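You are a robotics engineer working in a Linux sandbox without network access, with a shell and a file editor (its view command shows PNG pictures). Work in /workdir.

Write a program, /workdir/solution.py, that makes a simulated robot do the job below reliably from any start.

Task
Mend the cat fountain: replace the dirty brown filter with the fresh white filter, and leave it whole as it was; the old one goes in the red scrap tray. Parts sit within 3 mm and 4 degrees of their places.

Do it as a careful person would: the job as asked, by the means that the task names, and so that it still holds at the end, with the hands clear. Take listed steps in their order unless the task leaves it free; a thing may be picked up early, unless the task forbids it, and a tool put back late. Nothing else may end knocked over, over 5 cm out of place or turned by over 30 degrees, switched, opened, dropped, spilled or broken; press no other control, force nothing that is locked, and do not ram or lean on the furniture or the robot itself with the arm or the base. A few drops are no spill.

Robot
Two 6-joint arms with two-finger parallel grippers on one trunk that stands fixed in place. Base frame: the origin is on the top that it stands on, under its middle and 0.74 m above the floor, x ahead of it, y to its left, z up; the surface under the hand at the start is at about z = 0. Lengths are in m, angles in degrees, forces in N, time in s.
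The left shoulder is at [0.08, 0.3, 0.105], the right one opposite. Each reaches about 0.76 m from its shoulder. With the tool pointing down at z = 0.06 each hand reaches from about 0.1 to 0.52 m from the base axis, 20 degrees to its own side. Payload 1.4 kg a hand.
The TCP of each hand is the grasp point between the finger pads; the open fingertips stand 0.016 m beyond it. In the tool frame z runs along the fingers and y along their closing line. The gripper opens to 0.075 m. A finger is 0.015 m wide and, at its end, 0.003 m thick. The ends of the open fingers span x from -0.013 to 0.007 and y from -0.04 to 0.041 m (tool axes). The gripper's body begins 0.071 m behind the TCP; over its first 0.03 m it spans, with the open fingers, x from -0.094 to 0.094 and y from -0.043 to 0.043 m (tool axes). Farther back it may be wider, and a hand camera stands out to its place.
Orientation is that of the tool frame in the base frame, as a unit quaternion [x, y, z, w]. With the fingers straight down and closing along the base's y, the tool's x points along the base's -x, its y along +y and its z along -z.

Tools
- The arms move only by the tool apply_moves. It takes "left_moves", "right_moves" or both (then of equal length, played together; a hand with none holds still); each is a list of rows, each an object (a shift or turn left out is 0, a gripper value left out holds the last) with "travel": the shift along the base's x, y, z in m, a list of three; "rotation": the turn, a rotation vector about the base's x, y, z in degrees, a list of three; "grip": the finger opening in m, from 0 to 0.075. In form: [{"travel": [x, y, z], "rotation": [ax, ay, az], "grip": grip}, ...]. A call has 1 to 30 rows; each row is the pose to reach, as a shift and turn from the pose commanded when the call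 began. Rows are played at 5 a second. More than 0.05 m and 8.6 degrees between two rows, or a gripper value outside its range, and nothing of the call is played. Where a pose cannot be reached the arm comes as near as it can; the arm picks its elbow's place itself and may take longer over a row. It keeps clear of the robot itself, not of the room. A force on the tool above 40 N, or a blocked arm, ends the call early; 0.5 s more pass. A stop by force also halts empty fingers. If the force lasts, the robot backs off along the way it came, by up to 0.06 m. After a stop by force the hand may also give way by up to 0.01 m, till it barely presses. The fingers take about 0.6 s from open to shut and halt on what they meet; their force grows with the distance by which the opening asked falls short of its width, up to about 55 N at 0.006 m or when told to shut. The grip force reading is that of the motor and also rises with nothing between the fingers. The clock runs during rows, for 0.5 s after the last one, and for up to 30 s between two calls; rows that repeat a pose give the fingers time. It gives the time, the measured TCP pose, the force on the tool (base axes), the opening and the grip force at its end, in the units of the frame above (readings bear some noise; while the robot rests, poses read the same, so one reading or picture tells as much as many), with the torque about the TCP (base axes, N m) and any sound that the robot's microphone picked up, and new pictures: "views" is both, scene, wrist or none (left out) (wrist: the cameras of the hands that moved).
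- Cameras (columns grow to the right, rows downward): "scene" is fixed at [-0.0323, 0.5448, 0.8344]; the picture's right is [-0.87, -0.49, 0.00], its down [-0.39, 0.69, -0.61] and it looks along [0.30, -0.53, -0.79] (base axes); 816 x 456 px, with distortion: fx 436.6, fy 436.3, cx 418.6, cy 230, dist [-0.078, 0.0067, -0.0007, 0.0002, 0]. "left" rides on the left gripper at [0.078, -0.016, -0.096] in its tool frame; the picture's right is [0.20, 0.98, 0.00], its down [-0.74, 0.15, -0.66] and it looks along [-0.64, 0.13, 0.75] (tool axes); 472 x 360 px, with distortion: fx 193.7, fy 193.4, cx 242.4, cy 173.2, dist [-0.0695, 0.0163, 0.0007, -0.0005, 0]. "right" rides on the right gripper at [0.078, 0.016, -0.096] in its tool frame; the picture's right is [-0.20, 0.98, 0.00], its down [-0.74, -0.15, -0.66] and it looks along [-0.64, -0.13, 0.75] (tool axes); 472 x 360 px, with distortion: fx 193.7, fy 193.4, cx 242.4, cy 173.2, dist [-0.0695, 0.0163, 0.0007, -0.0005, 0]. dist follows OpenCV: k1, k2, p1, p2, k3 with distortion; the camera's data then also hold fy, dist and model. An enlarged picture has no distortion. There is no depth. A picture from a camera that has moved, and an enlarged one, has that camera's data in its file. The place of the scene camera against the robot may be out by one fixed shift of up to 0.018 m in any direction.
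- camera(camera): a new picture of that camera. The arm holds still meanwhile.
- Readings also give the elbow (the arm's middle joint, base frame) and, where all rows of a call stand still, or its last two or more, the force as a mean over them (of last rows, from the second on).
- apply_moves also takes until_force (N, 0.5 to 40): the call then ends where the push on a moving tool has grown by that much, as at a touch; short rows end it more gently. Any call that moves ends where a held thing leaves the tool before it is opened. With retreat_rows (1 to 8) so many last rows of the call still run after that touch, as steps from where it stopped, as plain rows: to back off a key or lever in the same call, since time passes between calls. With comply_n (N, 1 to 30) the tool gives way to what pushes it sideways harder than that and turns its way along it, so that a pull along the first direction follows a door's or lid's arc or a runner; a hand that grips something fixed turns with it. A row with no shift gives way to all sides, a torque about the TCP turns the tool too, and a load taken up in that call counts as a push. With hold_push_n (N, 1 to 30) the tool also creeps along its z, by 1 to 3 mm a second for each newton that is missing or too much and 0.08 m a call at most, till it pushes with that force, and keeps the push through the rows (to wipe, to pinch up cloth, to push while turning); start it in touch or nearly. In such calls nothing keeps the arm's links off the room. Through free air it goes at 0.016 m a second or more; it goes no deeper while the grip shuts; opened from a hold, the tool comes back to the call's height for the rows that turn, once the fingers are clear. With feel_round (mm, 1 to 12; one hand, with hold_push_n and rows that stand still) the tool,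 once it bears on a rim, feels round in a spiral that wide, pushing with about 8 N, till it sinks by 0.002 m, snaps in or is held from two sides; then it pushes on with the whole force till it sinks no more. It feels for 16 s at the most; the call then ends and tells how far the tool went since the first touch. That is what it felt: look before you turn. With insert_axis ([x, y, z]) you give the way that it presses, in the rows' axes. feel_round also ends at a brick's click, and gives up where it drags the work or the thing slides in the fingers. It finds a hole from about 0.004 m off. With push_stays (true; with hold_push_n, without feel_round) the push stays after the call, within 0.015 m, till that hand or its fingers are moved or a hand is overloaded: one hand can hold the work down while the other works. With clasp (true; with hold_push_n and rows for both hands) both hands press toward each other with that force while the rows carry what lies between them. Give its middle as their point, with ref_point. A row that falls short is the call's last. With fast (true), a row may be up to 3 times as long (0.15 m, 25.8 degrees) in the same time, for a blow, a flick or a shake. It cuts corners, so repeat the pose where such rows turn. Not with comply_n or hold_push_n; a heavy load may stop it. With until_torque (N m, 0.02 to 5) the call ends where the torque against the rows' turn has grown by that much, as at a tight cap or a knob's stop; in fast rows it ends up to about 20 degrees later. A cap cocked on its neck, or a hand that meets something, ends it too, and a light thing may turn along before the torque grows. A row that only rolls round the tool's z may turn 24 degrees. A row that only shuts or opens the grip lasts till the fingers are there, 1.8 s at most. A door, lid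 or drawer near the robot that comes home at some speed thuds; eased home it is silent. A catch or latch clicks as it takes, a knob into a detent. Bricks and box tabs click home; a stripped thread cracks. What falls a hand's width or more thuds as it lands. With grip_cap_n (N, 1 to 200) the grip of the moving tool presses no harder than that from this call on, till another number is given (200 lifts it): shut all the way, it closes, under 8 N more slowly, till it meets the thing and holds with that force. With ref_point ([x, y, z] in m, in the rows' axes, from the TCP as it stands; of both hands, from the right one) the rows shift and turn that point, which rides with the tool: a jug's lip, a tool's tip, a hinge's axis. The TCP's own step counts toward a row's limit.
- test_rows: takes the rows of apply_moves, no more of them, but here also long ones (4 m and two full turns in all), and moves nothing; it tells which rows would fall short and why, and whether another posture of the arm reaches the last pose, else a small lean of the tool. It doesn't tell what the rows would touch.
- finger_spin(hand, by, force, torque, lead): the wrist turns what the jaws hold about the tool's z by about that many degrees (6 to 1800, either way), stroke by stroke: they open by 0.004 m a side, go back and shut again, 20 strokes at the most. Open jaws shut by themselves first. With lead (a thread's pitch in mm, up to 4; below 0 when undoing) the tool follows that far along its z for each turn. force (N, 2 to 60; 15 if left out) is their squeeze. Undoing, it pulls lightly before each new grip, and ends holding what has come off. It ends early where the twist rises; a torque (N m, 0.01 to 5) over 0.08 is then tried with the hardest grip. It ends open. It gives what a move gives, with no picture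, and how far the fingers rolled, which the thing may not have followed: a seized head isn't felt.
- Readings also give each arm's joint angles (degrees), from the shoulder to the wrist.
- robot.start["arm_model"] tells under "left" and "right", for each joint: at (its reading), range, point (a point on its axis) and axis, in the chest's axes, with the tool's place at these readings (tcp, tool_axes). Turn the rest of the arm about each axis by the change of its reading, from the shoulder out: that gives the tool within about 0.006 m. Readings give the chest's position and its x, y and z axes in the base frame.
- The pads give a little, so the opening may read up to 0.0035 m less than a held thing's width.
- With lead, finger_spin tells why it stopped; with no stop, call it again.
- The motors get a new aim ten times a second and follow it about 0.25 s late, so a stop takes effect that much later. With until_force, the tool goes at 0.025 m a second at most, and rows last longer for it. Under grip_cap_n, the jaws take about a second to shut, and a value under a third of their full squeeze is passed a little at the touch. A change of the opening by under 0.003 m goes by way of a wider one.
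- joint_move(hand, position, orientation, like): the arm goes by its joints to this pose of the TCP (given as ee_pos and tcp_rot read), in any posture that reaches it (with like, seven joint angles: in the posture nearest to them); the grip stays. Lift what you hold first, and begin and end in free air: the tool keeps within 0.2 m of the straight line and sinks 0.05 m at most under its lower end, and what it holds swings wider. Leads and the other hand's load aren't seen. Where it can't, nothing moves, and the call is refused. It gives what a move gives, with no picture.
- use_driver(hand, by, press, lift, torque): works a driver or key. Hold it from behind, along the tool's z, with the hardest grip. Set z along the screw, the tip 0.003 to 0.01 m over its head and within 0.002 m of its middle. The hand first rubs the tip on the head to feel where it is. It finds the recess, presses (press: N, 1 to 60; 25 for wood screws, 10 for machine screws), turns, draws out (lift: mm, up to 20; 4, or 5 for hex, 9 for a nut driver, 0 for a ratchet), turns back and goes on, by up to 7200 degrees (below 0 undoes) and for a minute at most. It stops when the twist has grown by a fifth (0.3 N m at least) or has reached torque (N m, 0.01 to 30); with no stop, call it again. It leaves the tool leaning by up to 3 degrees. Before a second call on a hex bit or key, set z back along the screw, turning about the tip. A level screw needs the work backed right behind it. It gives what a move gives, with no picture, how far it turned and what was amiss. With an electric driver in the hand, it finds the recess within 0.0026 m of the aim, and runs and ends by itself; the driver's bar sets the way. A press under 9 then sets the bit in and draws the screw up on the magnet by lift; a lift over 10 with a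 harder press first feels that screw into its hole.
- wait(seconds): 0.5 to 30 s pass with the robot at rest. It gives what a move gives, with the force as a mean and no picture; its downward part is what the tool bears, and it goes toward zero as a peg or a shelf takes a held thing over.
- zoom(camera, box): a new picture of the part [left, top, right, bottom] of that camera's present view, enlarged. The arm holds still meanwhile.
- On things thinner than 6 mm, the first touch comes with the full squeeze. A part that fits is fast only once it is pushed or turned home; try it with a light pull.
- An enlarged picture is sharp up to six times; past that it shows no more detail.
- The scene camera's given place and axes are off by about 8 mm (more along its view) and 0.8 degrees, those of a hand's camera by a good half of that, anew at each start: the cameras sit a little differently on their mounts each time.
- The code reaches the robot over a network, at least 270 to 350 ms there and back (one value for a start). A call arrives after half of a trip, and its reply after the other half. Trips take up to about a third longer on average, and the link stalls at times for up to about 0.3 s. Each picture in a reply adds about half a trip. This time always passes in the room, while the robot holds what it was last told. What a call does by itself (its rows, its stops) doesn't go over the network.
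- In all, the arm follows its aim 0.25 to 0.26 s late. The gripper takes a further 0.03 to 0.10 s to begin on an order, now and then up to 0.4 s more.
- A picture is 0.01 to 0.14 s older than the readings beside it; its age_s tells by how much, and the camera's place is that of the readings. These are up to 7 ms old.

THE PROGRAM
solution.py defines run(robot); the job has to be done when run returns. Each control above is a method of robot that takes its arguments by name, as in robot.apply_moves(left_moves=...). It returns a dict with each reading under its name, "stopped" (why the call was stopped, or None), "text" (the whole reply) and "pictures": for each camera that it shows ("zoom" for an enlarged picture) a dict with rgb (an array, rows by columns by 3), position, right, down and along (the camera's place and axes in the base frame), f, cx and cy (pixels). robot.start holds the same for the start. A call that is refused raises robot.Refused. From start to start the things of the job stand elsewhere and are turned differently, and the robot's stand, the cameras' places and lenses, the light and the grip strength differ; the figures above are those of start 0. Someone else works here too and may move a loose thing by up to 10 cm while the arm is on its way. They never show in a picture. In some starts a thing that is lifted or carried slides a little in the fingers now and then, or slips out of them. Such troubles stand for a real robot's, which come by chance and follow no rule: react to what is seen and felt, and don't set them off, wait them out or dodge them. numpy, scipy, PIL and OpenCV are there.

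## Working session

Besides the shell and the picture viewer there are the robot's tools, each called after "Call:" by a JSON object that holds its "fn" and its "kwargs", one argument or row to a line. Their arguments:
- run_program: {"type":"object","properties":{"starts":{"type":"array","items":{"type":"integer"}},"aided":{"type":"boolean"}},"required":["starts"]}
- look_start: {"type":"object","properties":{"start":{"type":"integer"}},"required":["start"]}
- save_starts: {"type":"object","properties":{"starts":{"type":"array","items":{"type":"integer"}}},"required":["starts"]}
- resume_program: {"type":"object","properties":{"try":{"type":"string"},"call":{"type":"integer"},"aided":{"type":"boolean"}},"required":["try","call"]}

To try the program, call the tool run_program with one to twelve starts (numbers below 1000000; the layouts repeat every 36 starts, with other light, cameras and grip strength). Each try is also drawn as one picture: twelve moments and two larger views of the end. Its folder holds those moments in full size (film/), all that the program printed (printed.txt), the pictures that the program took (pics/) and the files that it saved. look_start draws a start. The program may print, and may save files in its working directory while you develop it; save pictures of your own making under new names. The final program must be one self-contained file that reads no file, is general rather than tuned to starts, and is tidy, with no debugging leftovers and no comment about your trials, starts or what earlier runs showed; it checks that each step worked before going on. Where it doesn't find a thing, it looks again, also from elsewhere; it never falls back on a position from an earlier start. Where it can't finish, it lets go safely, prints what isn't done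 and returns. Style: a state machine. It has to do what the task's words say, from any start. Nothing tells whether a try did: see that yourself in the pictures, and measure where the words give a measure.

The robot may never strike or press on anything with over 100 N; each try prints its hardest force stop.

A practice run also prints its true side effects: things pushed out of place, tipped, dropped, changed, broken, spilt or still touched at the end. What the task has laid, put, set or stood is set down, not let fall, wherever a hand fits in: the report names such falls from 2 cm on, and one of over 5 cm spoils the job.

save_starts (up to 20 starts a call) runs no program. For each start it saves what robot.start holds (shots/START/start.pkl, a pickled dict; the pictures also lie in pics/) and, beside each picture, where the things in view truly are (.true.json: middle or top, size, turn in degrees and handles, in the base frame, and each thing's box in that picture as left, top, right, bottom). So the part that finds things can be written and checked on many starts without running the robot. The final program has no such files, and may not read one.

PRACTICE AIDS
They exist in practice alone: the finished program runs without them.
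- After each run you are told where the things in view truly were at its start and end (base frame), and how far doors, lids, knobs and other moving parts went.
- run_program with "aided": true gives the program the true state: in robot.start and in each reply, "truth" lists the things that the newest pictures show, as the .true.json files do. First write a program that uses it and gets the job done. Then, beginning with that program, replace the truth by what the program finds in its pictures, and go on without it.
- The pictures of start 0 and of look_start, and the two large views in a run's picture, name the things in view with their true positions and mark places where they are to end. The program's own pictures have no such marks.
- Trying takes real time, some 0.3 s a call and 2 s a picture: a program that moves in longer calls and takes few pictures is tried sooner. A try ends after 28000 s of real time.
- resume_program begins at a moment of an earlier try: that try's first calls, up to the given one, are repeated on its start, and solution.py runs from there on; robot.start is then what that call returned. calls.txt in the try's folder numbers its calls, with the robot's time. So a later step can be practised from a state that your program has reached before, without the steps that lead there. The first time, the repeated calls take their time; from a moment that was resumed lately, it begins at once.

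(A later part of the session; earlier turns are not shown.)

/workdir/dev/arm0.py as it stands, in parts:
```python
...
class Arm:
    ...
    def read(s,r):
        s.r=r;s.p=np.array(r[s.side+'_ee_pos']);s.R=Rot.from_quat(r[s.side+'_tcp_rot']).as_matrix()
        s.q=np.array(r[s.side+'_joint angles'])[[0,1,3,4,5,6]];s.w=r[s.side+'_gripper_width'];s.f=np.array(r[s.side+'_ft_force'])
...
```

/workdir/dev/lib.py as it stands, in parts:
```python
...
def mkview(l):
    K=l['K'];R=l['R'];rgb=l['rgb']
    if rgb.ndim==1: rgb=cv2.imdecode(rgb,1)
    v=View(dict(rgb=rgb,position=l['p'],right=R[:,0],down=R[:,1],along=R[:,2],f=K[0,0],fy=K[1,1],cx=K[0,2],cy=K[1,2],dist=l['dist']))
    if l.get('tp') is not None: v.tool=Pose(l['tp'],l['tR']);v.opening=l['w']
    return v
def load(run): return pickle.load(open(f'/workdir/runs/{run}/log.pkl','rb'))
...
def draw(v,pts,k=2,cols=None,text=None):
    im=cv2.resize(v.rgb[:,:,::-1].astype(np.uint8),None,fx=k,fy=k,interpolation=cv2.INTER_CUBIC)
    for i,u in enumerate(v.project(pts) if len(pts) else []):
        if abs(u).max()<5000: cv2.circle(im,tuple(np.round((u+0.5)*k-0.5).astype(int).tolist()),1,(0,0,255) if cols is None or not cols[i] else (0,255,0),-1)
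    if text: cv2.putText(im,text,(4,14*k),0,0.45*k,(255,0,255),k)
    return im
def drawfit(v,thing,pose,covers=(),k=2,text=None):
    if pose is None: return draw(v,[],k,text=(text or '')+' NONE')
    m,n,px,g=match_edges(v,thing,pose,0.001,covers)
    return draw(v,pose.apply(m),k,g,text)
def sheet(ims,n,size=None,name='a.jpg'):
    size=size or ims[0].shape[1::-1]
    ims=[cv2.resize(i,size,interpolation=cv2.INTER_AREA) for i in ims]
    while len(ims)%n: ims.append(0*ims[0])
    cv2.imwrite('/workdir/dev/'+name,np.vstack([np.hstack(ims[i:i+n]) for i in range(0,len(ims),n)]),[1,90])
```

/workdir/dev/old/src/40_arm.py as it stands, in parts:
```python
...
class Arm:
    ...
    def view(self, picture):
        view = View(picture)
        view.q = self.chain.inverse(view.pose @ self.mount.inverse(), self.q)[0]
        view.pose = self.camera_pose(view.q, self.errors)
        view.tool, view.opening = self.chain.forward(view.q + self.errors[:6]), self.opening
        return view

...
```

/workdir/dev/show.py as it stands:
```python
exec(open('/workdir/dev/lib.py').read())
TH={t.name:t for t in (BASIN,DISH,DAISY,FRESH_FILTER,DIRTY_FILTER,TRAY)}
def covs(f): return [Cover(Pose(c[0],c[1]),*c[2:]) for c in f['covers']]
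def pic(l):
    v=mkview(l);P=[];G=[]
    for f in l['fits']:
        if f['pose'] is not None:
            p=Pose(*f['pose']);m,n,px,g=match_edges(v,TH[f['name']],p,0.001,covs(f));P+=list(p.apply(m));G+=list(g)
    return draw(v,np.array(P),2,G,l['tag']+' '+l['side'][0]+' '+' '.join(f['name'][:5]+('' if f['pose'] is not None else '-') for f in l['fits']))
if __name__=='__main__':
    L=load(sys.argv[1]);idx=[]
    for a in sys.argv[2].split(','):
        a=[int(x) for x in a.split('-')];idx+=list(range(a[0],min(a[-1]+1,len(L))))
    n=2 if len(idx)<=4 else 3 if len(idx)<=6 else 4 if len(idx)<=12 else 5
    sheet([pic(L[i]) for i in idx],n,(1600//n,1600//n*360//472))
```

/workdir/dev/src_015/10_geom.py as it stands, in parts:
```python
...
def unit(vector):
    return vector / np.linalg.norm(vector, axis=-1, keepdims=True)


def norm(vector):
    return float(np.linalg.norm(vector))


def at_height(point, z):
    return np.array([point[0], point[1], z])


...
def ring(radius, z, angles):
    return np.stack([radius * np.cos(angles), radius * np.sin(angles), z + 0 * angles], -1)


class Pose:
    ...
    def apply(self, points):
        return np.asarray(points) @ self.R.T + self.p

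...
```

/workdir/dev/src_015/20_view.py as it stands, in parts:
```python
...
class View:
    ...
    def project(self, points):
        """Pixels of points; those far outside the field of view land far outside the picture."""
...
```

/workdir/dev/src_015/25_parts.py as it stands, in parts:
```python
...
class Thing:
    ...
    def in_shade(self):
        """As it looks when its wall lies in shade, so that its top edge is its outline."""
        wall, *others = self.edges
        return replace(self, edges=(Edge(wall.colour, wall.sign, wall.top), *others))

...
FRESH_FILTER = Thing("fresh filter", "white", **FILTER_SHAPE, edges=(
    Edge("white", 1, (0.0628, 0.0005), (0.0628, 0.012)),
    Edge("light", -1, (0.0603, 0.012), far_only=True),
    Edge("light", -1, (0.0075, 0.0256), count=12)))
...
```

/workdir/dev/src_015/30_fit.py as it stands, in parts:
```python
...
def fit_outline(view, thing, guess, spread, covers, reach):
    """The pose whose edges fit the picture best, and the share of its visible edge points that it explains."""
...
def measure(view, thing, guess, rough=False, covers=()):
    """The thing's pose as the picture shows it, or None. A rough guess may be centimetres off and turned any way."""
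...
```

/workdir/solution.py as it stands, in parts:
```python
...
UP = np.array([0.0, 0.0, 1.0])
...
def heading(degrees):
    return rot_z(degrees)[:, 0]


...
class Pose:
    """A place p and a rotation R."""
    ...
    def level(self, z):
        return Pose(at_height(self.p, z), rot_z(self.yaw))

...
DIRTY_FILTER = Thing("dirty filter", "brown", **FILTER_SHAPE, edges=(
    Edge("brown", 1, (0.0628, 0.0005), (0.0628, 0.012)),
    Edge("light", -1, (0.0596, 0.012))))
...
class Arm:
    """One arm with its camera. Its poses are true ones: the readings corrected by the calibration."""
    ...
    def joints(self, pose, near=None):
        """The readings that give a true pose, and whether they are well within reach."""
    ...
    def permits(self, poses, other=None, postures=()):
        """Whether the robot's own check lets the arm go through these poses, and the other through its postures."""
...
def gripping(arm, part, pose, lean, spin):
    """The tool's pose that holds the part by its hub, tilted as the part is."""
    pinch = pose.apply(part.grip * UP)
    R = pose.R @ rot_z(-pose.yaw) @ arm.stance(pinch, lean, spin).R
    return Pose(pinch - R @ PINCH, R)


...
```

```bash
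cd /workdir/runs; awk '/^CARRY \(.dirty/{c=1} /^CHECK \(.dirty/{c=0} c' 016_start107/log.txt | cut -c1-200; echo;  grep -B9 -A8 "met something" 016_start108/log.txt | cut -c1-200;  awk '/^CARRY \(.dirty/{c=1} /^PLAN \(.fresh/{c=0} c' 016_start103/log.txt | cut -c1-200; grep -c "robot's body" 016*/log.txt
```

```text
CARRY ('dirty filter', 'into the tray')  call 174 t=285
   #56 l dirty filter: [225.4 260.8 143.2] tilt 0.9 yaw 82.4 d=[-0.5  0.1 -0.2]
AIM ('dirty filter', 'into the tray')  call 176 t=290
   #57 l tray: [218.6 263.   -3.1] tilt 0.4 yaw 84.9 d=[-4.6 -1.2 -3.1]
   #58 l dirty filter: [225.4 260.8 143.1] tilt 0.9 yaw 82.4 d=[-0.  0. -0.]
SET_DOWN ('dirty filter', 'into the tray')  call 178 t=290
   #59 l dirty filter: [217.4 264.9  55.9] tilt 0.4 yaw 81.7 d=[ 0.2 -0.2 -0.2]
   lower r=0.16: False off [ 0.7 -0.4 -0.3] lags [-1.0, 2.2, -0.3]
   lower r=0.16: True off [ 1.  -0.6 36.4] lags [0.0, 1.6, 2.8, 7.7]
   #60 l dirty filter: [219.4 262.6   0.6] tilt 0.7 yaw 83.4 d=[-0.6 -0.2 -0.3]
   #61 l tray~: [217.4 261.3  -3.4] tilt 0.6 yaw 84.9 d=[-2.  -1.3  0. ]
   !! apply_moves None | left hand out of reach, approached as far as the arm can: row 1 (row 1: the arm would meet the robot's body; short by 0.004 m and 1.0 degrees) | None
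   !! apply_moves None | left hand out of reach, approached as far as the arm can: row 1 (row 1: the arm would meet the robot's body; short by 0.007 m and 2.0 degrees) | None
   !! apply_moves None | left hand out of reach, approached as far as the arm can: row 3 (row 3: the arm would meet the robot's body; short by 0.006 m and 0.0 degrees) | None
   lower r=0.16: True off [ 2.2 -0.8 46.4] lags [5.9, 11.5]
   #62 l dirty filter: [218.2 260.3  14.2] tilt 0.3 yaw 80.1 d=[-0.6 -0.  -0.1]
   #63 l tray~: [191.  261.4   7.7] tilt 0.5 yaw 174.5 d=[-27.2   1.1  -2.6]
   !! apply_moves None | left hand out of reach, approached as far as the arm can: row 2 (row 2: the arm would meet the robot's body; short by 0.012 m and 2.0 degrees) | None
   !! apply_moves None | left hand out of reach, approached as far as the arm can: row 1 (row 1: the arm would meet the robot's body; short by 0.01 m and 1.0 degrees) | None
   !! apply_moves None | left hand out of reach, approached as far as the arm can: row 1 (row 1: the arm would meet the robot's body; short by 0.009 m and 1.0 degrees) | None
  TROUBLE Trouble('the left arm was stopped (it fell short)')
LIFT ('dirty filter', 'into the tray')  call 207 t=332
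   #64 l dirty filter: [186.2 261.7 132.6] tilt 1.4 yaw 80.4 d=[-0.9  0.   0. ]
CARRY ('dirty filter', 'into the tray')  call 209 t=336
   #65 l dirty filter: [188.  263.2 140. ] tilt 0.8 yaw 81.7 d=[-0.2 -0.  -0. ]
AIM ('dirty filter', 'into the tray')  call 211 t=338
   #66 l tray: None guess [191.  261.4   0. ]
   #66 l tray~: [224.8 263.1  -2.5] tilt 0.8 yaw -95.3 d=[33.8  1.7 -2.5]
   #67 r tray: [224.7 262.2   6.6] tilt 0.7 yaw -95.0 d=[-0.  -0.9  6.6]
   #68 l dirty filter: [227.3 260.3 144.4] tilt 1.6 yaw 84.5 d=[-0.7 -0.2 -0.3]
SET_DOWN ('dirty filter', 'into the tray')  call 217 t=352
   #69 l dirty filter: [224.2 263.1  52.4] tilt 0.6 yaw 85.6 d=[-0.1 -0.5 -0.5]
   lower r=0.17: False off [ 0.1 -0.3  0.3] lags [-0.3, 1.6, 0.3]
   lower r=0.17: True off [ 0.6 -0.8 37.4] lags [-0.2, 1.8, 2.5, 8.4]
   #70 l dirty filter: [225.  262.    1.5] tilt 0.6 yaw 86.2 d=[-0.8  0.1 -0.2]
   #71 l tray~: [217.8 261.4  -2.4] tilt 0.6 yaw -95.4 d=[-7.2 -0.6  0. ]
   lower r=0.16: True off [-0.5  0.7 36. ] lags [0.5, 5.3, 8.7]
   #72 l dirty filter: [217.2 262.2   0.8] tilt 0.9 yaw 84.4 d=[-0.8  0.1 -0.1]
   #73 l tray~: [218.1 262.1  -3.2] tilt 0.6 yaw -95.1 d=[ 0.9 -0.1  0. ]
RELEASE ('dirty filter', 'into the tray')  call 241 t=385
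   grip 0.0505 -> 0.0504

CHECK ('fresh filter', 'onto the pipe')  call 315 t=502
   #90 r fresh filter: [295.4 -52.8  56.8] tilt 0.3 yaw 40.2 d=[ 0.  -0.3  0.3]
PLAN ('dish', 'onto the pipe')  call 316 t=502
   plan right ('lean 15', '[295.4 -52.8  80. ] tilt 0.0 yaw -0.7', 'r 0.30 0.34')
APPROACH ('dish', 'onto the pipe')  call 317 t=502
   #91 r dish: [ 286.2 -502.7    1.3] tilt 0.8 yaw -91.4 d=[-0.5 -1.2  0.2]
   plan right ('lean 15', '[295.4 -52.8  80. ] tilt 0.0 yaw -0.7', 'r 0.30 0.34')
GRASP ('dish', 'onto the pipe')  call 321 t=511
   lower r=0.30: True off [0.5 1.9 8.1] lags [-2.0, 0.9, 3.1, 3.1, 2.6, 8.1]
  TROUBLE Trouble('the hand met something over the dish')
FIND ('dish', 'onto the pipe')  call 327 t=523
   grip 0.0586 -> 0.0588
   #92 r dish: [ 208.  -490.2    0.8] tilt 0.6 yaw -91.4 d=[-78.2  12.5  -0.5]
PLAN ('dish', 'onto the pipe')  call 330 t=528
   plan right ('lean 15', '[295.4 -52.8  80. ] tilt 0.0 yaw -0.7', 'r 0.24 0.34')
APPROACH ('dish', 'onto the pipe')  call 331 t=528
   #93 r dish: [ 207.6 -490.3    0.5] tilt 0.7 yaw -91.4 d=[-0.4 -0.1 -0.3]
   plan right ('lean 15', '[295.4 -52.8  80. ] tilt 0.0 yaw -0.7', 'r 0.24 0.34')
CARRY ('dirty filter', 'into the tray')  call 167 t=265
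   #53 l dirty filter: [464.1 431.  137.1] tilt 0.8 yaw 34.5 d=[-0.2 -0.5 -0. ]
AIM ('dirty filter', 'into the tray')  call 169 t=270
   #54 l tray: None guess [525.7 450.9   0. ]
   #54 l tray~: [519.6 463.5  -0.8] tilt 0.3 yaw 110.5 d=[-6.1 12.6 -0.8]
   #55 l dirty filter: [520.2 461.7 143. ] tilt 0.4 yaw 35.9 d=[-0.3 -0.1 -0.2]
SET_DOWN ('dirty filter', 'into the tray')  call 172 t=273
   #56 l dirty filter: [523.3 464.4  49.6] tilt 0.5 yaw 36.2 d=[-0.1 -0.  -0.3]
   lower r=0.48: False off [-1.  -0.9  2.4] lags [0.7, 0.0, 2.4]
   lower r=0.48: True off [ 1.9  1.6 39.9] lags [-2.5, 3.4, 3.4, 8.9, 13.0, 18.2]
   #57 l dirty filter: [522.1 464.8   5.1] tilt 0.7 yaw 36.3 d=[-0.5 -0.6  0.1]
   #58 l tray~: [519.5 453.2   1.1] tilt 0.7 yaw -159.6 d=[ -2.6 -11.6   0. ]
   lower r=0.48: True off [ 8.2  1.6 40.2] lags [3.5, 5.8, 9.9, 14.9, 18.6]
   #59 l dirty filter: [528.4 454.9   5.2] tilt 0.8 yaw 35.7 d=[-0.9 -0.  -0.2]
   #60 l tray~: [520.5 451.3   1.3] tilt 0.7 yaw 20.1 d=[-7.8 -3.6  0.1]
   lower r=0.48: True off [ 7.1  5.2 39.9] lags [5.7, 7.0, 11.2, 17.0, 22.0]
   #61 l dirty filter: [528.6 456.6   5.3] tilt 0.8 yaw 36.6 d=[-0.9 -0.4 -0.1]
   #62 l tray~: [519.7 453.5   1.5] tilt 0.7 yaw -159.6 d=[-8.9 -3.   0.2]
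RELEASE ('dirty filter', 'into the tray')  call 214 t=333
   grip 0.0505 -> 0.0500
CHECK ('dirty filter', 'into the tray')  call 217 t=340
   #63 l dirty filter: [528.9 458.9   6.5] tilt 0.9 yaw 35.6 d=[0.2 1.9 0.8]
   #64 l tray: [521.8 453.9   0.7] tilt 0.9 yaw -159.6 d=[2.1 0.3 0.7]
   #65 l dirty filter: [530.2 458.6   5.7] tilt 0.5 yaw 35.6 d=[ 1.3 -0.3 -0.8]
016_start100/log.txt:0
016_start101/log.txt:0
016_start102/log.txt:0
016_start103/log.txt:0
016_start104/log.txt:0
016_start105/log.txt:6
016_start106/log.txt:0
016_start107/log.txt:14
016_start108/log.txt:3
016_start109/log.txt:0
016_start110/log.txt:0
016_start111/log.txt:0
```

```bash
cd /workdir/dev; grep -n "tray" ../runs/016_start107/log.txt | grep "#" | cut -c1-150; python3 show.py 016_start107 59-67
```

```text
29:   #25 l tray~: [223.2 264.2  -4.6] tilt 0.3 yaw 84.9 d=[-16.8  -3.8  -4.6]
107:   #57 l tray: [218.6 263.   -3.1] tilt 0.4 yaw 84.9 d=[-4.6 -1.2 -3.1]
114:   #61 l tray~: [217.4 261.3  -3.4] tilt 0.6 yaw 84.9 d=[-2.  -1.3  0. ]
120:   #63 l tray~: [191.  261.4   7.7] tilt 0.5 yaw 174.5 d=[-27.2   1.1  -2.6]
130:   #66 l tray: None guess [191.  261.4   0. ]
131:   #66 l tray~: [224.8 263.1  -2.5] tilt 0.8 yaw -95.3 d=[33.8  1.7 -2.5]
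132:   #67 r tray: [224.7 262.2   6.6] tilt 0.7 yaw -95.0 d=[-0.  -0.9  6.6]
139:   #71 l tray~: [217.8 261.4  -2.4] tilt 0.6 yaw -95.4 d=[-7.2 -0.6  0. ]
142:   #73 l tray~: [218.1 262.1  -3.2] tilt 0.6 yaw -95.1 d=[ 0.9 -0.1  0. ]
147:   #75 l tray: [224.6 261.2  -3.4] tilt 0.5 yaw -95.5 d=[ 6.6 -0.9 -3.4]
324:   #134 l tray: [224.3 262.4  -3.2] tilt 0.5 yaw -95.2 d=[-0.3  1.2 -3.2]
```

View /workdir/dev/a.jpg

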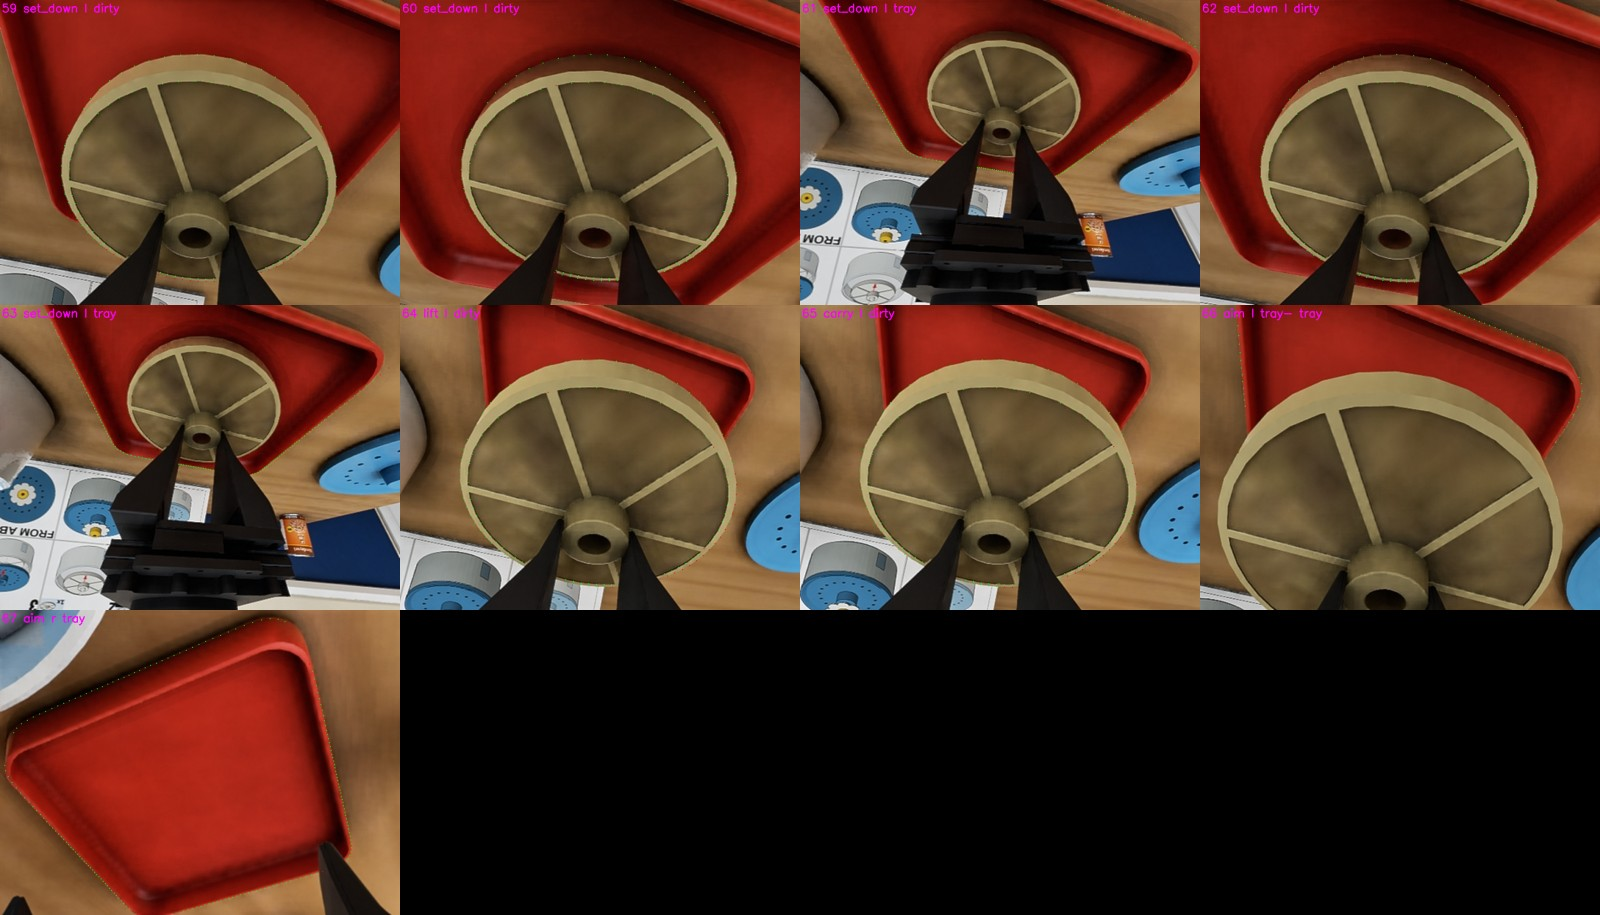

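```bash
cd /workdir/dev; cp ../solution.py sol_016.py; cat src/*.py > ../solution.py; cat >> ../solution.py <<'P'

def run(robot):
    arm = Arm(robot, "left"); out = open("log.txt", "w")
    for az in (-15, -60):
      for lean in (-5, 3, 11, 19, 27):
        row = []
        for spin in (0, 30, 60, 90):
            res = None
            for r in np.arange(0.10, 0.26, 0.01):
                pose = Pose(arm.base + r * heading(az) + 0.002 * UP)
                low = gripping(arm, DIRTY_FILTER, pose, lean, spin); high = gripping(arm, DIRTY_FILTER, pose.level(0.14), lean, spin)
                if arm.joints(low)[1] and arm.permits([high, low]):
                    res = "%.2f%s" % (r, "" if arm.joints(high)[1] else "h"); break
            row.append(res)
        print(az, "lean", lean, row, file=out, flush=True)
    print(arm.chain.limits, file=out)
P
```

```text
(no output)
```

Call:
{"fn": "run_program", "kwargs": {
  "starts": [1],
  "aided": true
}}

```text
start 1: the program ran to its end; ended at 153 s after 372 calls; force stops 0; side effects: none; picture: runs/017_start1/film.png
truly, at the start (base frame, m): fountain basin middle [0.306, -0.006, 0.063], turned -64.0 degrees; fresh white filter middle [0.26, -0.307, 0.013], turned 177.0 degrees; blue fountain dish middle [0.306, -0.006, 0.095], turned -64.0 degrees; daisy spout middle [0.306, -0.006, 0.13], turned -64.0 degrees; scrap tray top [0.326, 0.287, 0.004], turned -93.0 degrees; red scrap tray middle [0.326, 0.287, 0.013], turned -93.0 degrees; leaflet middle [0.634, 0.024, 0.133], turned -90.0 degrees; can of pet food middle [0.65, 0.58, 0.055], turned -82.0 degrees
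truly, at the end (base frame, m): fountain basin middle [0.306, -0.006, 0.063], turned -64.0 degrees; fresh white filter middle [0.26, -0.307, 0.013], turned 177.0 degrees; blue fountain dish middle [0.306, -0.006, 0.095], turned -64.0 degrees; daisy spout middle [0.306, -0.006, 0.13], turned -64.0 degrees; scrap tray top [0.326, 0.287, 0.004], turned -93.0 degrees; red scrap tray middle [0.326, 0.287, 0.013], turned -93.0 degrees; leaflet middle [0.634, 0.024, 0.133], turned -90.0 degrees; can of pet food middle [0.65, 0.58, 0.055], turned -82.0 degrees
```

```bash
cd /workdir; cat runs/017*/log.txt; cp dev/sol_016.py solution.py
```

```text
-15 lean -5 [None, None, '0.21h', '0.19h']
-15 lean 3 ['0.17h', '0.14h', '0.16h', '0.19h']
-15 lean 11 ['0.19', '0.11h', '0.14h', '0.21h']
-15 lean 19 ['0.21', '0.12h', '0.14h', '0.24h']
-15 lean 27 ['0.22', '0.13', '0.15h', None]
-60 lean -5 [None, None, '0.21h', '0.19h']
-60 lean 3 ['0.17h', '0.14h', '0.16h', '0.19h']
-60 lean 11 ['0.19', '0.11h', '0.14h', '0.20h']
-60 lean 19 ['0.21', '0.13', '0.14h', '0.24h']
-60 lean 27 ['0.22', '0.13', '0.15h', None]
[[-148.  173.]
 [ -88.  118.]
 [   2.  175.]
 [ -88.   88.]
 [   2.  178.]
 [-118.  118.]]
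```

```bash
cd /workdir/dev; python3 - <<'P'
__name__='x';exec(open('/workdir/dev/show.py').read())
ims=[]
for run,a,b in (('015_start2',59,71),('015_start9',58,70),('015_start13',75,95),('015_start14',70,102),('015_start12',84,99)):
    L=load(run); full=[l for l in L[a:b+1] if not l['zoom']]
    print(run,[l['tag'] for l in full])
    ims+=[draw(mkview(l),[],2,text=run[4:]+' '+l['tag']+l['side'][0]) for l in full[:4]]
sheet(ims,4,(420,320))
P
```

```text
015_start2 ['60 find', '62 find', '64 find', '66 find', '68 find', '70 find']
015_start9 ['59 find', '61 find', '63 find', '65 find', '67 find', '69 find']
015_start13 ['76 find', '78 find', '81 find', '83 find', '85 find', '87 find', '91 find']
015_start14 ['71 find', '75 find', '79 find', '82 find', '87 find', '93 find', '98 find', '101 find']
015_start12 ['85 find', '88 find', '90 find', '96 find', '98 find']
```

View /workdir/dev/a.jpg

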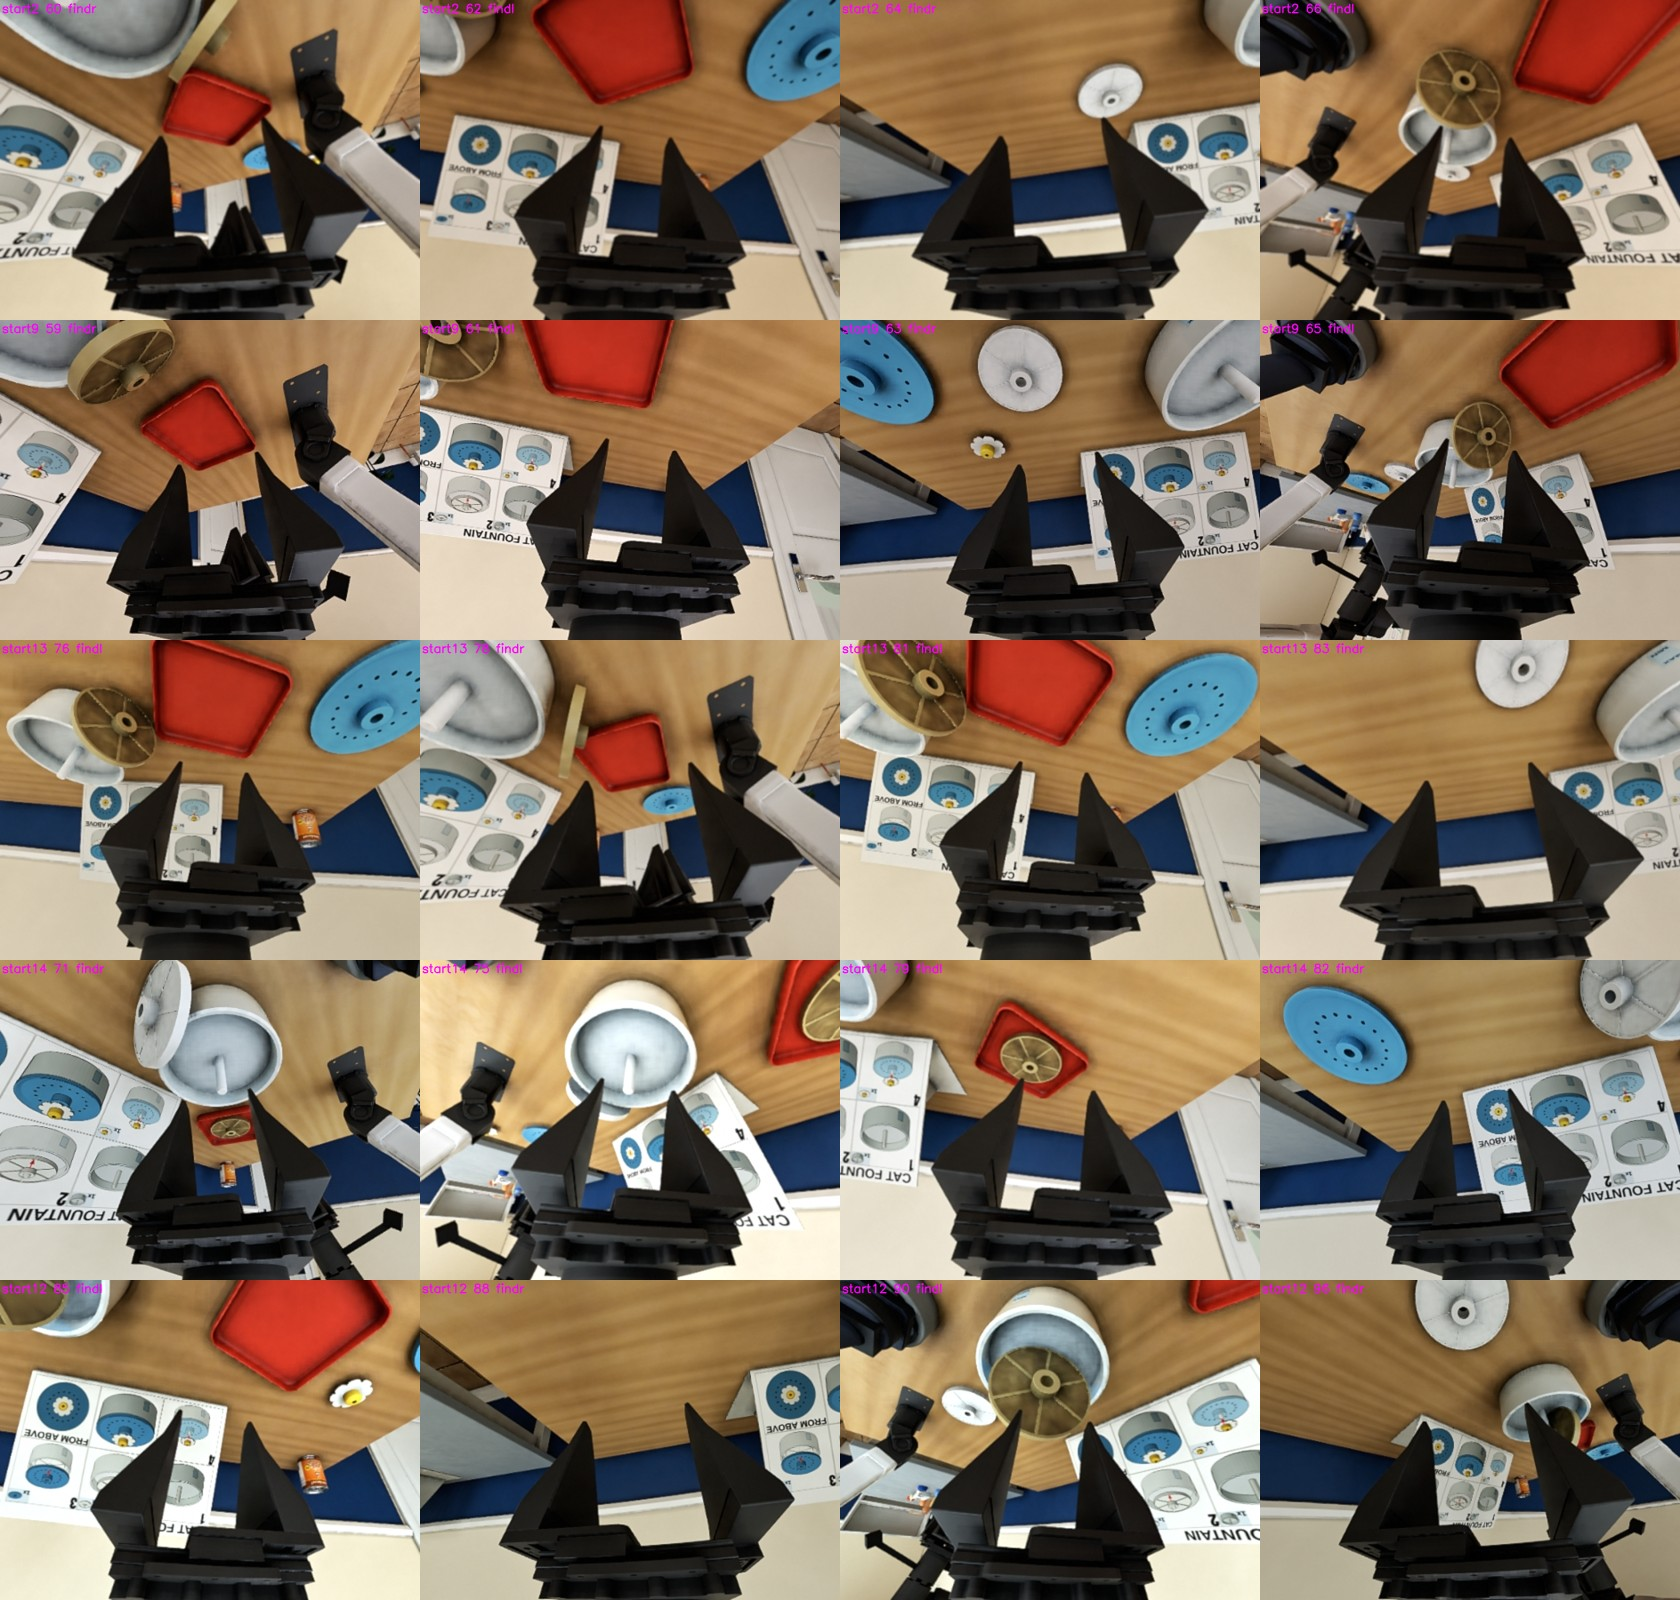

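```bash
cd /workdir/dev; cat > t21.py <<'P'
__name__='x';exec(open('/workdir/dev/show.py').read())
CASES=(('015_start2',59,71,DIRTY_FILTER),('015_start9',58,70,DIRTY_FILTER),('015_start13',75,95,DIRTY_FILTER),('015_start14',70,102,FRESH_FILTER),('015_start12',84,99,DIRTY_FILTER))
TN={'dirty filter':'dirty brown filter','fresh filter':'fresh white filter'}
def fountain_of(L,a):
    for l in L[:a][::-1]:
        for f in l['fits']:
            if f['name'] in('dirty filter','dish') and f['pose'] is not None and l['tag'].endswith('grasp') and abs(f['pose'][0][2]-TH[f['name']].seat)<0.005: return at_height(f['pose'][0],0)
if len(sys.argv)>1 and sys.argv[1]=='truth':
  for run,a,b,th in CASES:
    L=load(run); T={}
    for l in L[a:b+1]: T.update(l['truth'])
    print(run,fountain_of(L,a)*1e3,T[TN[th.name]],T['fountain basin']['centre'])
P
python3 t21.py truth
```

```text
015_start2 [233.    1.4   0. ] {'name': 'dirty brown filter', 'centre': [0.179, 0.097, 0.062], 'size': [0.126, 0.126, 0.026], 'yaw': -107.0, 'tilt': 72, 'foot_top_z': [-0.015, 0.139]} [0.235, 0.0, 0.063]
015_start9 [285.4 -64.6   0. ] {'name': 'dirty brown filter', 'centre': [0.255, 0.056, 0.06], 'size': [0.126, 0.126, 0.026], 'yaw': -23.0, 'tilt': 59, 'foot_top_z': [-0.022, 0.143]} [0.28, -0.06, 0.063]
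015_start13 [344.9   1.9   0. ] {'name': 'dirty brown filter', 'centre': [0.28, 0.123, 0.063], 'size': [0.126, 0.126, 0.026], 'yaw': 37.0, 'tilt': 90, 'foot_top_z': [-0.015, 0.141]} [0.341, 0.009, 0.063]
015_start14 [234.6  -2.4   0. ] {'name': 'fresh white filter', 'centre': [0.251, -0.108, 0.062], 'size': [0.126, 0.126, 0.026], 'yaw': -163.0, 'tilt': 70, 'foot_top_z': [-0.015, 0.139]} [0.236, 0.003, 0.063]
015_start12 [185.6  97.    0. ] {'name': 'dirty brown filter', 'centre': [0.193, 0.108, 0.12], 'size': [0.126, 0.126, 0.026], 'yaw': -148.0, 'tilt': 77, 'foot_top_z': [0.033, 0.207]} [0.2, 0.092, 0.063]
```

```bash
cd /workdir/dev; cat > t22.py <<'P'
exec(open('/workdir/dev/t21.py').read())
def upended(view, thing, fountain, count=8):
    distance, azimuth, twist, tilt = (each.ravel() for each in np.meshgrid(
        np.arange(0.015, 0.17, 0.007), np.arange(0, 360, 3), np.arange(-45, 46, 15), np.arange(45, 91, 15)))
    R = Rotation.from_euler("ZYZ", np.c_[azimuth + twist, tilt, -azimuth - twist], degrees=True).as_matrix()
    floor = np.where(distance < 0.075, thing.seat, 0.0)
    p = fountain + ring(distance, floor + thing.radius * np.sin(np.radians(tilt)), np.radians(azimuth))
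    facing = (unit(view.pose.p - p) * R[:, :, 2]).sum(1) > 0.4
    p, R = p[facing], R[facing]
    def read(image, radius, z, n):
        points = p[:, None] + ring(radius, z, np.linspace(0, 2 * np.pi, n, endpoint=False)) @ R.transpose(0, 2, 1)
        pixels = view.project(points)
        return ndimage.map_coordinates(image, pixels.transpose(2, 0, 1)[::-1], order=1)
    light = cv2.GaussianBlur(view.channels["light"], (0, 0), 1.0)
    signs = view.masks[thing.colour] - view.masks["wood"]
    fill = (read(signs, 0.052, 0.012, 24).mean(1) + read(signs, 0.03, 0.012, 12).mean(1))/2
    edge = np.sqrt(np.abs(read(light, 0.058, 0.012, 24) - read(light, 0.068, 0.009, 24))).clip(0, 6).mean(1) / 6
    calm = np.sqrt(np.abs(read(light, 0.052, 0.012, 24) - read(light, 0.042, 0.012, 24))).clip(0, 6).mean(1) / 6
    bore = np.sqrt((read(light, 0.012, 0.026, 6).mean(1) - read(light, 0.002, 0.026, 3).mean(1)).clip(0, 36)) / 6
    score = fill + edge - calm + 0.5 * bore
    out=[]
    while len(out) < count and score.max() > 0.8:
        i = score.argmax(); out.append((score[i], Pose(p[i], R[i])))
        score[np.linalg.norm(p - p[i], axis=1) < 0.015] = 0
    return out
if __name__=='x':
  ims=[]
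  for run,a,b,th in CASES:
    L=load(run); T={}
    for l in L[a:b+1]: T.update(l['truth'])
    F=fountain_of(L,a); c=np.array(T[TN[th.name]]['centre'])-T['fountain basin']['centre']; c[2]+=0.063; c+=F
    for l in L[a:b+1]:
        if l['zoom']: continue
        v=mkview(l); t=time.time(); H=upended(v,th,F); t1=time.time()-t; res=[];best=None
        for s,g in H:
            m=measure(v,th,g,True); res.append('%.2f:%d%s'%(s,1e3*norm(g.apply(0.013*UP)-c),'' if not m else '>%d/%d'%(1e3*norm(m.apply(0.013*UP)-c),m.tilt)))
            best=best or m
        print(run[4:],l['tag'][:3],l['side'][0],'%.1f %.1f'%(t1,time.time()-t),T[TN[th.name]]['tilt'],' '.join(res),flush=True)
        if H: ims.append(drawfit(v,th,best or H[0][1],text=run[9:]+' '+l['tag'][:3]+('' if best else ' guess')))
  sheet(ims[:20],5,(330,252))
P
python3 t22.py
```

```text
start2 60  r 0.9 1.6 72 0.91:29 0.85:68 0.83:37 0.80:27
start2 62  l 1.4 1.4 72 
start2 64  r 1.1 1.1 72 
start2 66  l 1.2 2.0 72 0.97:10 0.88:64 0.86:53 0.82:21>1/71 0.81:8 0.80:8
start2 68  r 0.9 0.9 72 
start2 70  l 0.8 0.8 72 
start9 59  r 0.7 0.7 59 
start9 61  l 1.0 1.0 59 
start9 63  r 1.2 1.2 59 
start9 65  l 1.1 1.1 59 
start9 67  r 1.1 1.1 59 
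start9 69  l 1.1 1.1 59 
start13 76  l 1.2 1.2 90 
start13 78  r 0.8 0.8 90 
start13 81  l 1.1 1.1 90 
start13 83  r 1.3 1.3 90 
start13 85  l 1.7 1.7 90 
start13 87  r 1.5 1.7 90 0.80:157
start13 91  l 1.3 1.3 90 
start14 71  r 1.3 6.7 70 1.66:66 1.65:78 1.64:68 1.61:93 1.57:89 1.57:105 1.56:19>1/69 1.55:101
start14 75  l 1.1 6.7 70 1.60:162 1.59:155 1.50:147 1.49:175 1.48:134 1.46:147 1.46:120 1.44:157
start14 79  l 1.3 5.9 70 1.32:218 1.25:211 1.23:192 1.05:239 0.96:182 0.92:209 0.92:190 0.90:195
start14 82  r 1.1 5.4 70 1.50:9>6/68 1.46:17 1.42:22>9/67 1.38:24 1.23:16 1.23:97 1.23:90 1.20:29
start14 87  l 1.2 6.1 70 1.67:181 1.65:184 1.53:176 1.53:180 1.49:176 1.47:162 1.46:139 1.46:168
start14 93  r 1.0 4.9 70 1.99:4>1/69 1.62:22 1.59:54 1.55:20 1.53:98 1.53:21 1.51:67 1.47:21
start14 98  l 0.9 0.9 70 
start14 101 r 0.8 0.8 70 
start12 85  l 1.0 1.4 77 0.87:48>31/40 0.84:118
start12 88  r 1.1 1.1 77 
start12 90  l 1.2 2.5 77 1.60:14 1.59:12 1.32:12 1.31:32 1.31:22 1.30:19 1.28:54 1.25:40
start12 96  r 1.0 1.3 77 0.82:35 0.81:93
start12 98  l 1.2 1.2 77 
```

```bash
cd /workdir/dev; cat > t23.py <<'P'
exec(open('/workdir/dev/t21.py').read())
ims=[]
for run,i in (('015_start2',66),('015_start9',65),('015_start13',76),('015_start12',90)):
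    v=mkview(load(run)[i]); 
    g=lambda a: cv2.cvtColor(np.clip(a,0,255).astype(np.uint8),cv2.COLOR_GRAY2BGR)
    hsv=cv2.cvtColor(cv2.blur(v.rgb,(3,3))/255,cv2.COLOR_RGB2HSV)
    ims+=[x[:220,50:350] for x in (v.rgb[:,:,::-1].astype(np.uint8),g(v.channels['brown']*2),g(127+127*(v.masks['brown']-v.masks['wood'])),g((hsv[...,0]-20)*8))]
sheet(ims,4,(400,293))
P
python3 t23.py
```

```text
(no output)
```

View /workdir/dev/a.jpg

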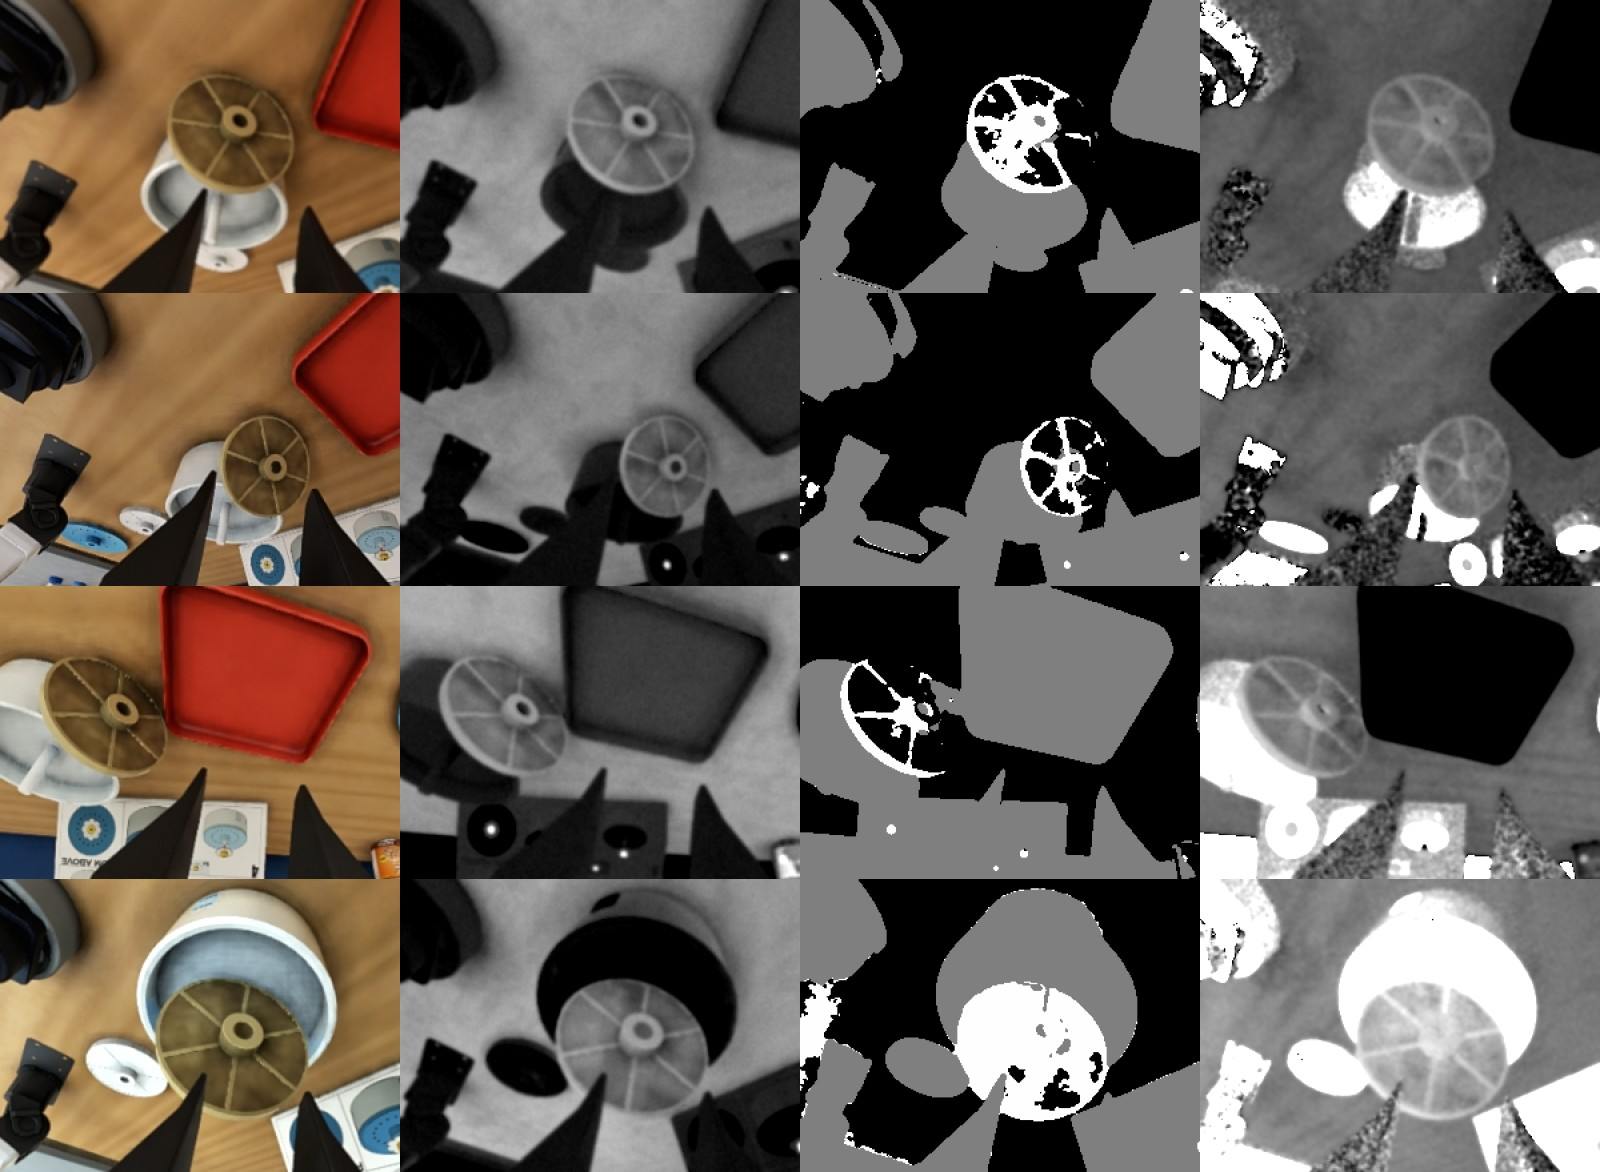

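```bash
cd /workdir/dev; cat t15.py; nproc; cat > t24.py <<'P'
# share of dirty filter fits for variants of the brown channel
exec(open('/workdir/dev/t21.py').read())
from multiprocessing import Pool
def variants(v):
    r,g,b=cv2.split(v.rgb); hue=cv2.cvtColor(cv2.blur(v.rgb,(3,3))/255,cv2.COLOR_RGB2HSV)[...,0]; w=v.masks['warm']>0
    h0=np.percentile(hue[w],35)/60 if w.any() else 0.55
    o=(g-b)-h0*(r-b)
    return [1.5*(g-b), (g-b)+3*np.maximum(o,-2), (g-b)+3*np.maximum(o,0)*(r>b), np.minimum(1.5*(g-b),40+4*o), 5*o]
def share(v,g,cov,rough=False):
    spread=np.array([0.01,0.01,0.005,.04,.04,1e-4]) if not rough else np.array([.04,.04,.03,.2,.2,1e-4])
    return max((fit_outline(v,look,g,spread,cov,0.018 if rough else 0.007) for look in (DIRTY_FILTER,DIRTY_FILTER.in_shade())),key=lambda a:a[1])
def job(run):
    out=[]
    for l in load(run):
        for f in l['fits'][:1]:
            if f['name']=='dirty filter' and f['pose'] is not None:
                v=mkview(l);row=[]
                for c in variants(v):
                    v.channels['brown']=c; p,s=share(v,Pose(*f['guess']),covs(f),f['rough']); row+=[s,norm(p.p-f['pose'][0])*1e3]
                out.append((l['tag'].split()[1],row))
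    return out
runs=[os.path.basename(r) for r in sorted(glob.glob('/workdir/runs/016*'))]
import collections;D=collections.defaultdict(list)
for run in runs:
    for t,row in job(run): D[t].append(row)
np.set_printoptions(precision=2)
for t,a in D.items():
    a=np.array(a);print('%-9s'%t,len(a),'mean',a[:,::2].mean(0),'min',a[:,::2].min(0),'shift',a[:,1::2].mean(0))
P
time python3 t24.py
```

```text
# re-measures every logged outline fit and compares with the logged result
__name__='x';exec(open('/workdir/dev/show.py').read())
from multiprocessing import Pool
def one(run):
    out=[]
    for i,l in enumerate(load(run)):
        fs=[f for f in l['fits'] if f['name']!='dish']
        if not fs: continue
        v=mkview(l)
        for f in fs:
            p=measure(v,TH[f['name']],Pose(*f['guess']),f['rough'],covs(f));o=f['pose'] and Pose(*f['pose'])
            out.append((run,i,l['tag'].split()[1],f['name'],f['rough'],o,p))
    return out
runs=[os.path.basename(r) for a in sys.argv[1:] for r in sorted(glob.glob('/workdir/runs/'+a+'*'))]
R=sum(map(one,runs),[])
C=Counter();D={}
for run,i,tag,name,rough,o,p in R:
    C[name,bool(o),bool(p)]+=1
    if o and p:
        d=(p.p-o.p)*1e3;D.setdefault(name,[]).append(norm(d))
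        if norm(d[:2])>(4 if name=='tray' else 1): print('moved',run,i,tag,name,rough,d,'%.1f %.1f'%(o.tilt,p.tilt),'yaw %.0f %.0f'%(o.yaw,p.yaw))
    elif o: print('LOST',run,i,tag,name,rough)
print(sorted(C.items()))
for k,v in D.items(): print(k,np.round(np.percentile(v,[50,90,99]),2).tolist())
print([(run[4:],i,name[:5]) for run,i,tag,name,rough,o,p in R if not p and tag not in('survey',)][:60])
2
approach  12 mean [0.99 0.99 0.98 0.99 0.88] min [0.94 0.94 0.94 0.94 0.69] shift [0.   0.09 0.18 0.08 0.37]
grasp     39 mean [0.93 0.92 0.92 0.93 0.7 ] min [0.9  0.9  0.9  0.9  0.54] shift [0.   0.06 0.17 0.04 0.29]
lift      13 mean [0.86 0.97 0.97 0.98 0.92] min [0.77 0.87 0.88 0.91 0.84] shift [0.   0.1  0.08 0.11 0.06]
carry     13 mean [0.81 0.97 0.97 0.98 0.97] min [0.66 0.89 0.88 0.94 0.92] shift [0.   0.21 0.23 0.16 0.05]
aim       13 mean [0.81 0.97 0.97 0.98 0.97] min [0.69 0.91 0.93 0.95 0.91] shift [0.   0.24 0.24 0.14 0.06]
set_down  42 mean [0.94 0.98 0.97 0.98 0.98] min [0.74 0.94 0.92 0.94 0.95] shift [0.   0.41 0.41 0.11 0.09]
check     24 mean [0.99 0.99 0.98 0.99 0.99] min [0.95 0.94 0.93 0.95 0.95] shift [0.   0.87 0.92 0.22 0.19]
inspect   12 mean [1. 1. 1. 1. 1.] min [0.99 0.99 0.99 0.99 0.99] shift [0.   1.06 1.14 0.32 0.28]
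real	2m4.634s
user	2m3.196s
sys	0m0.745s
```

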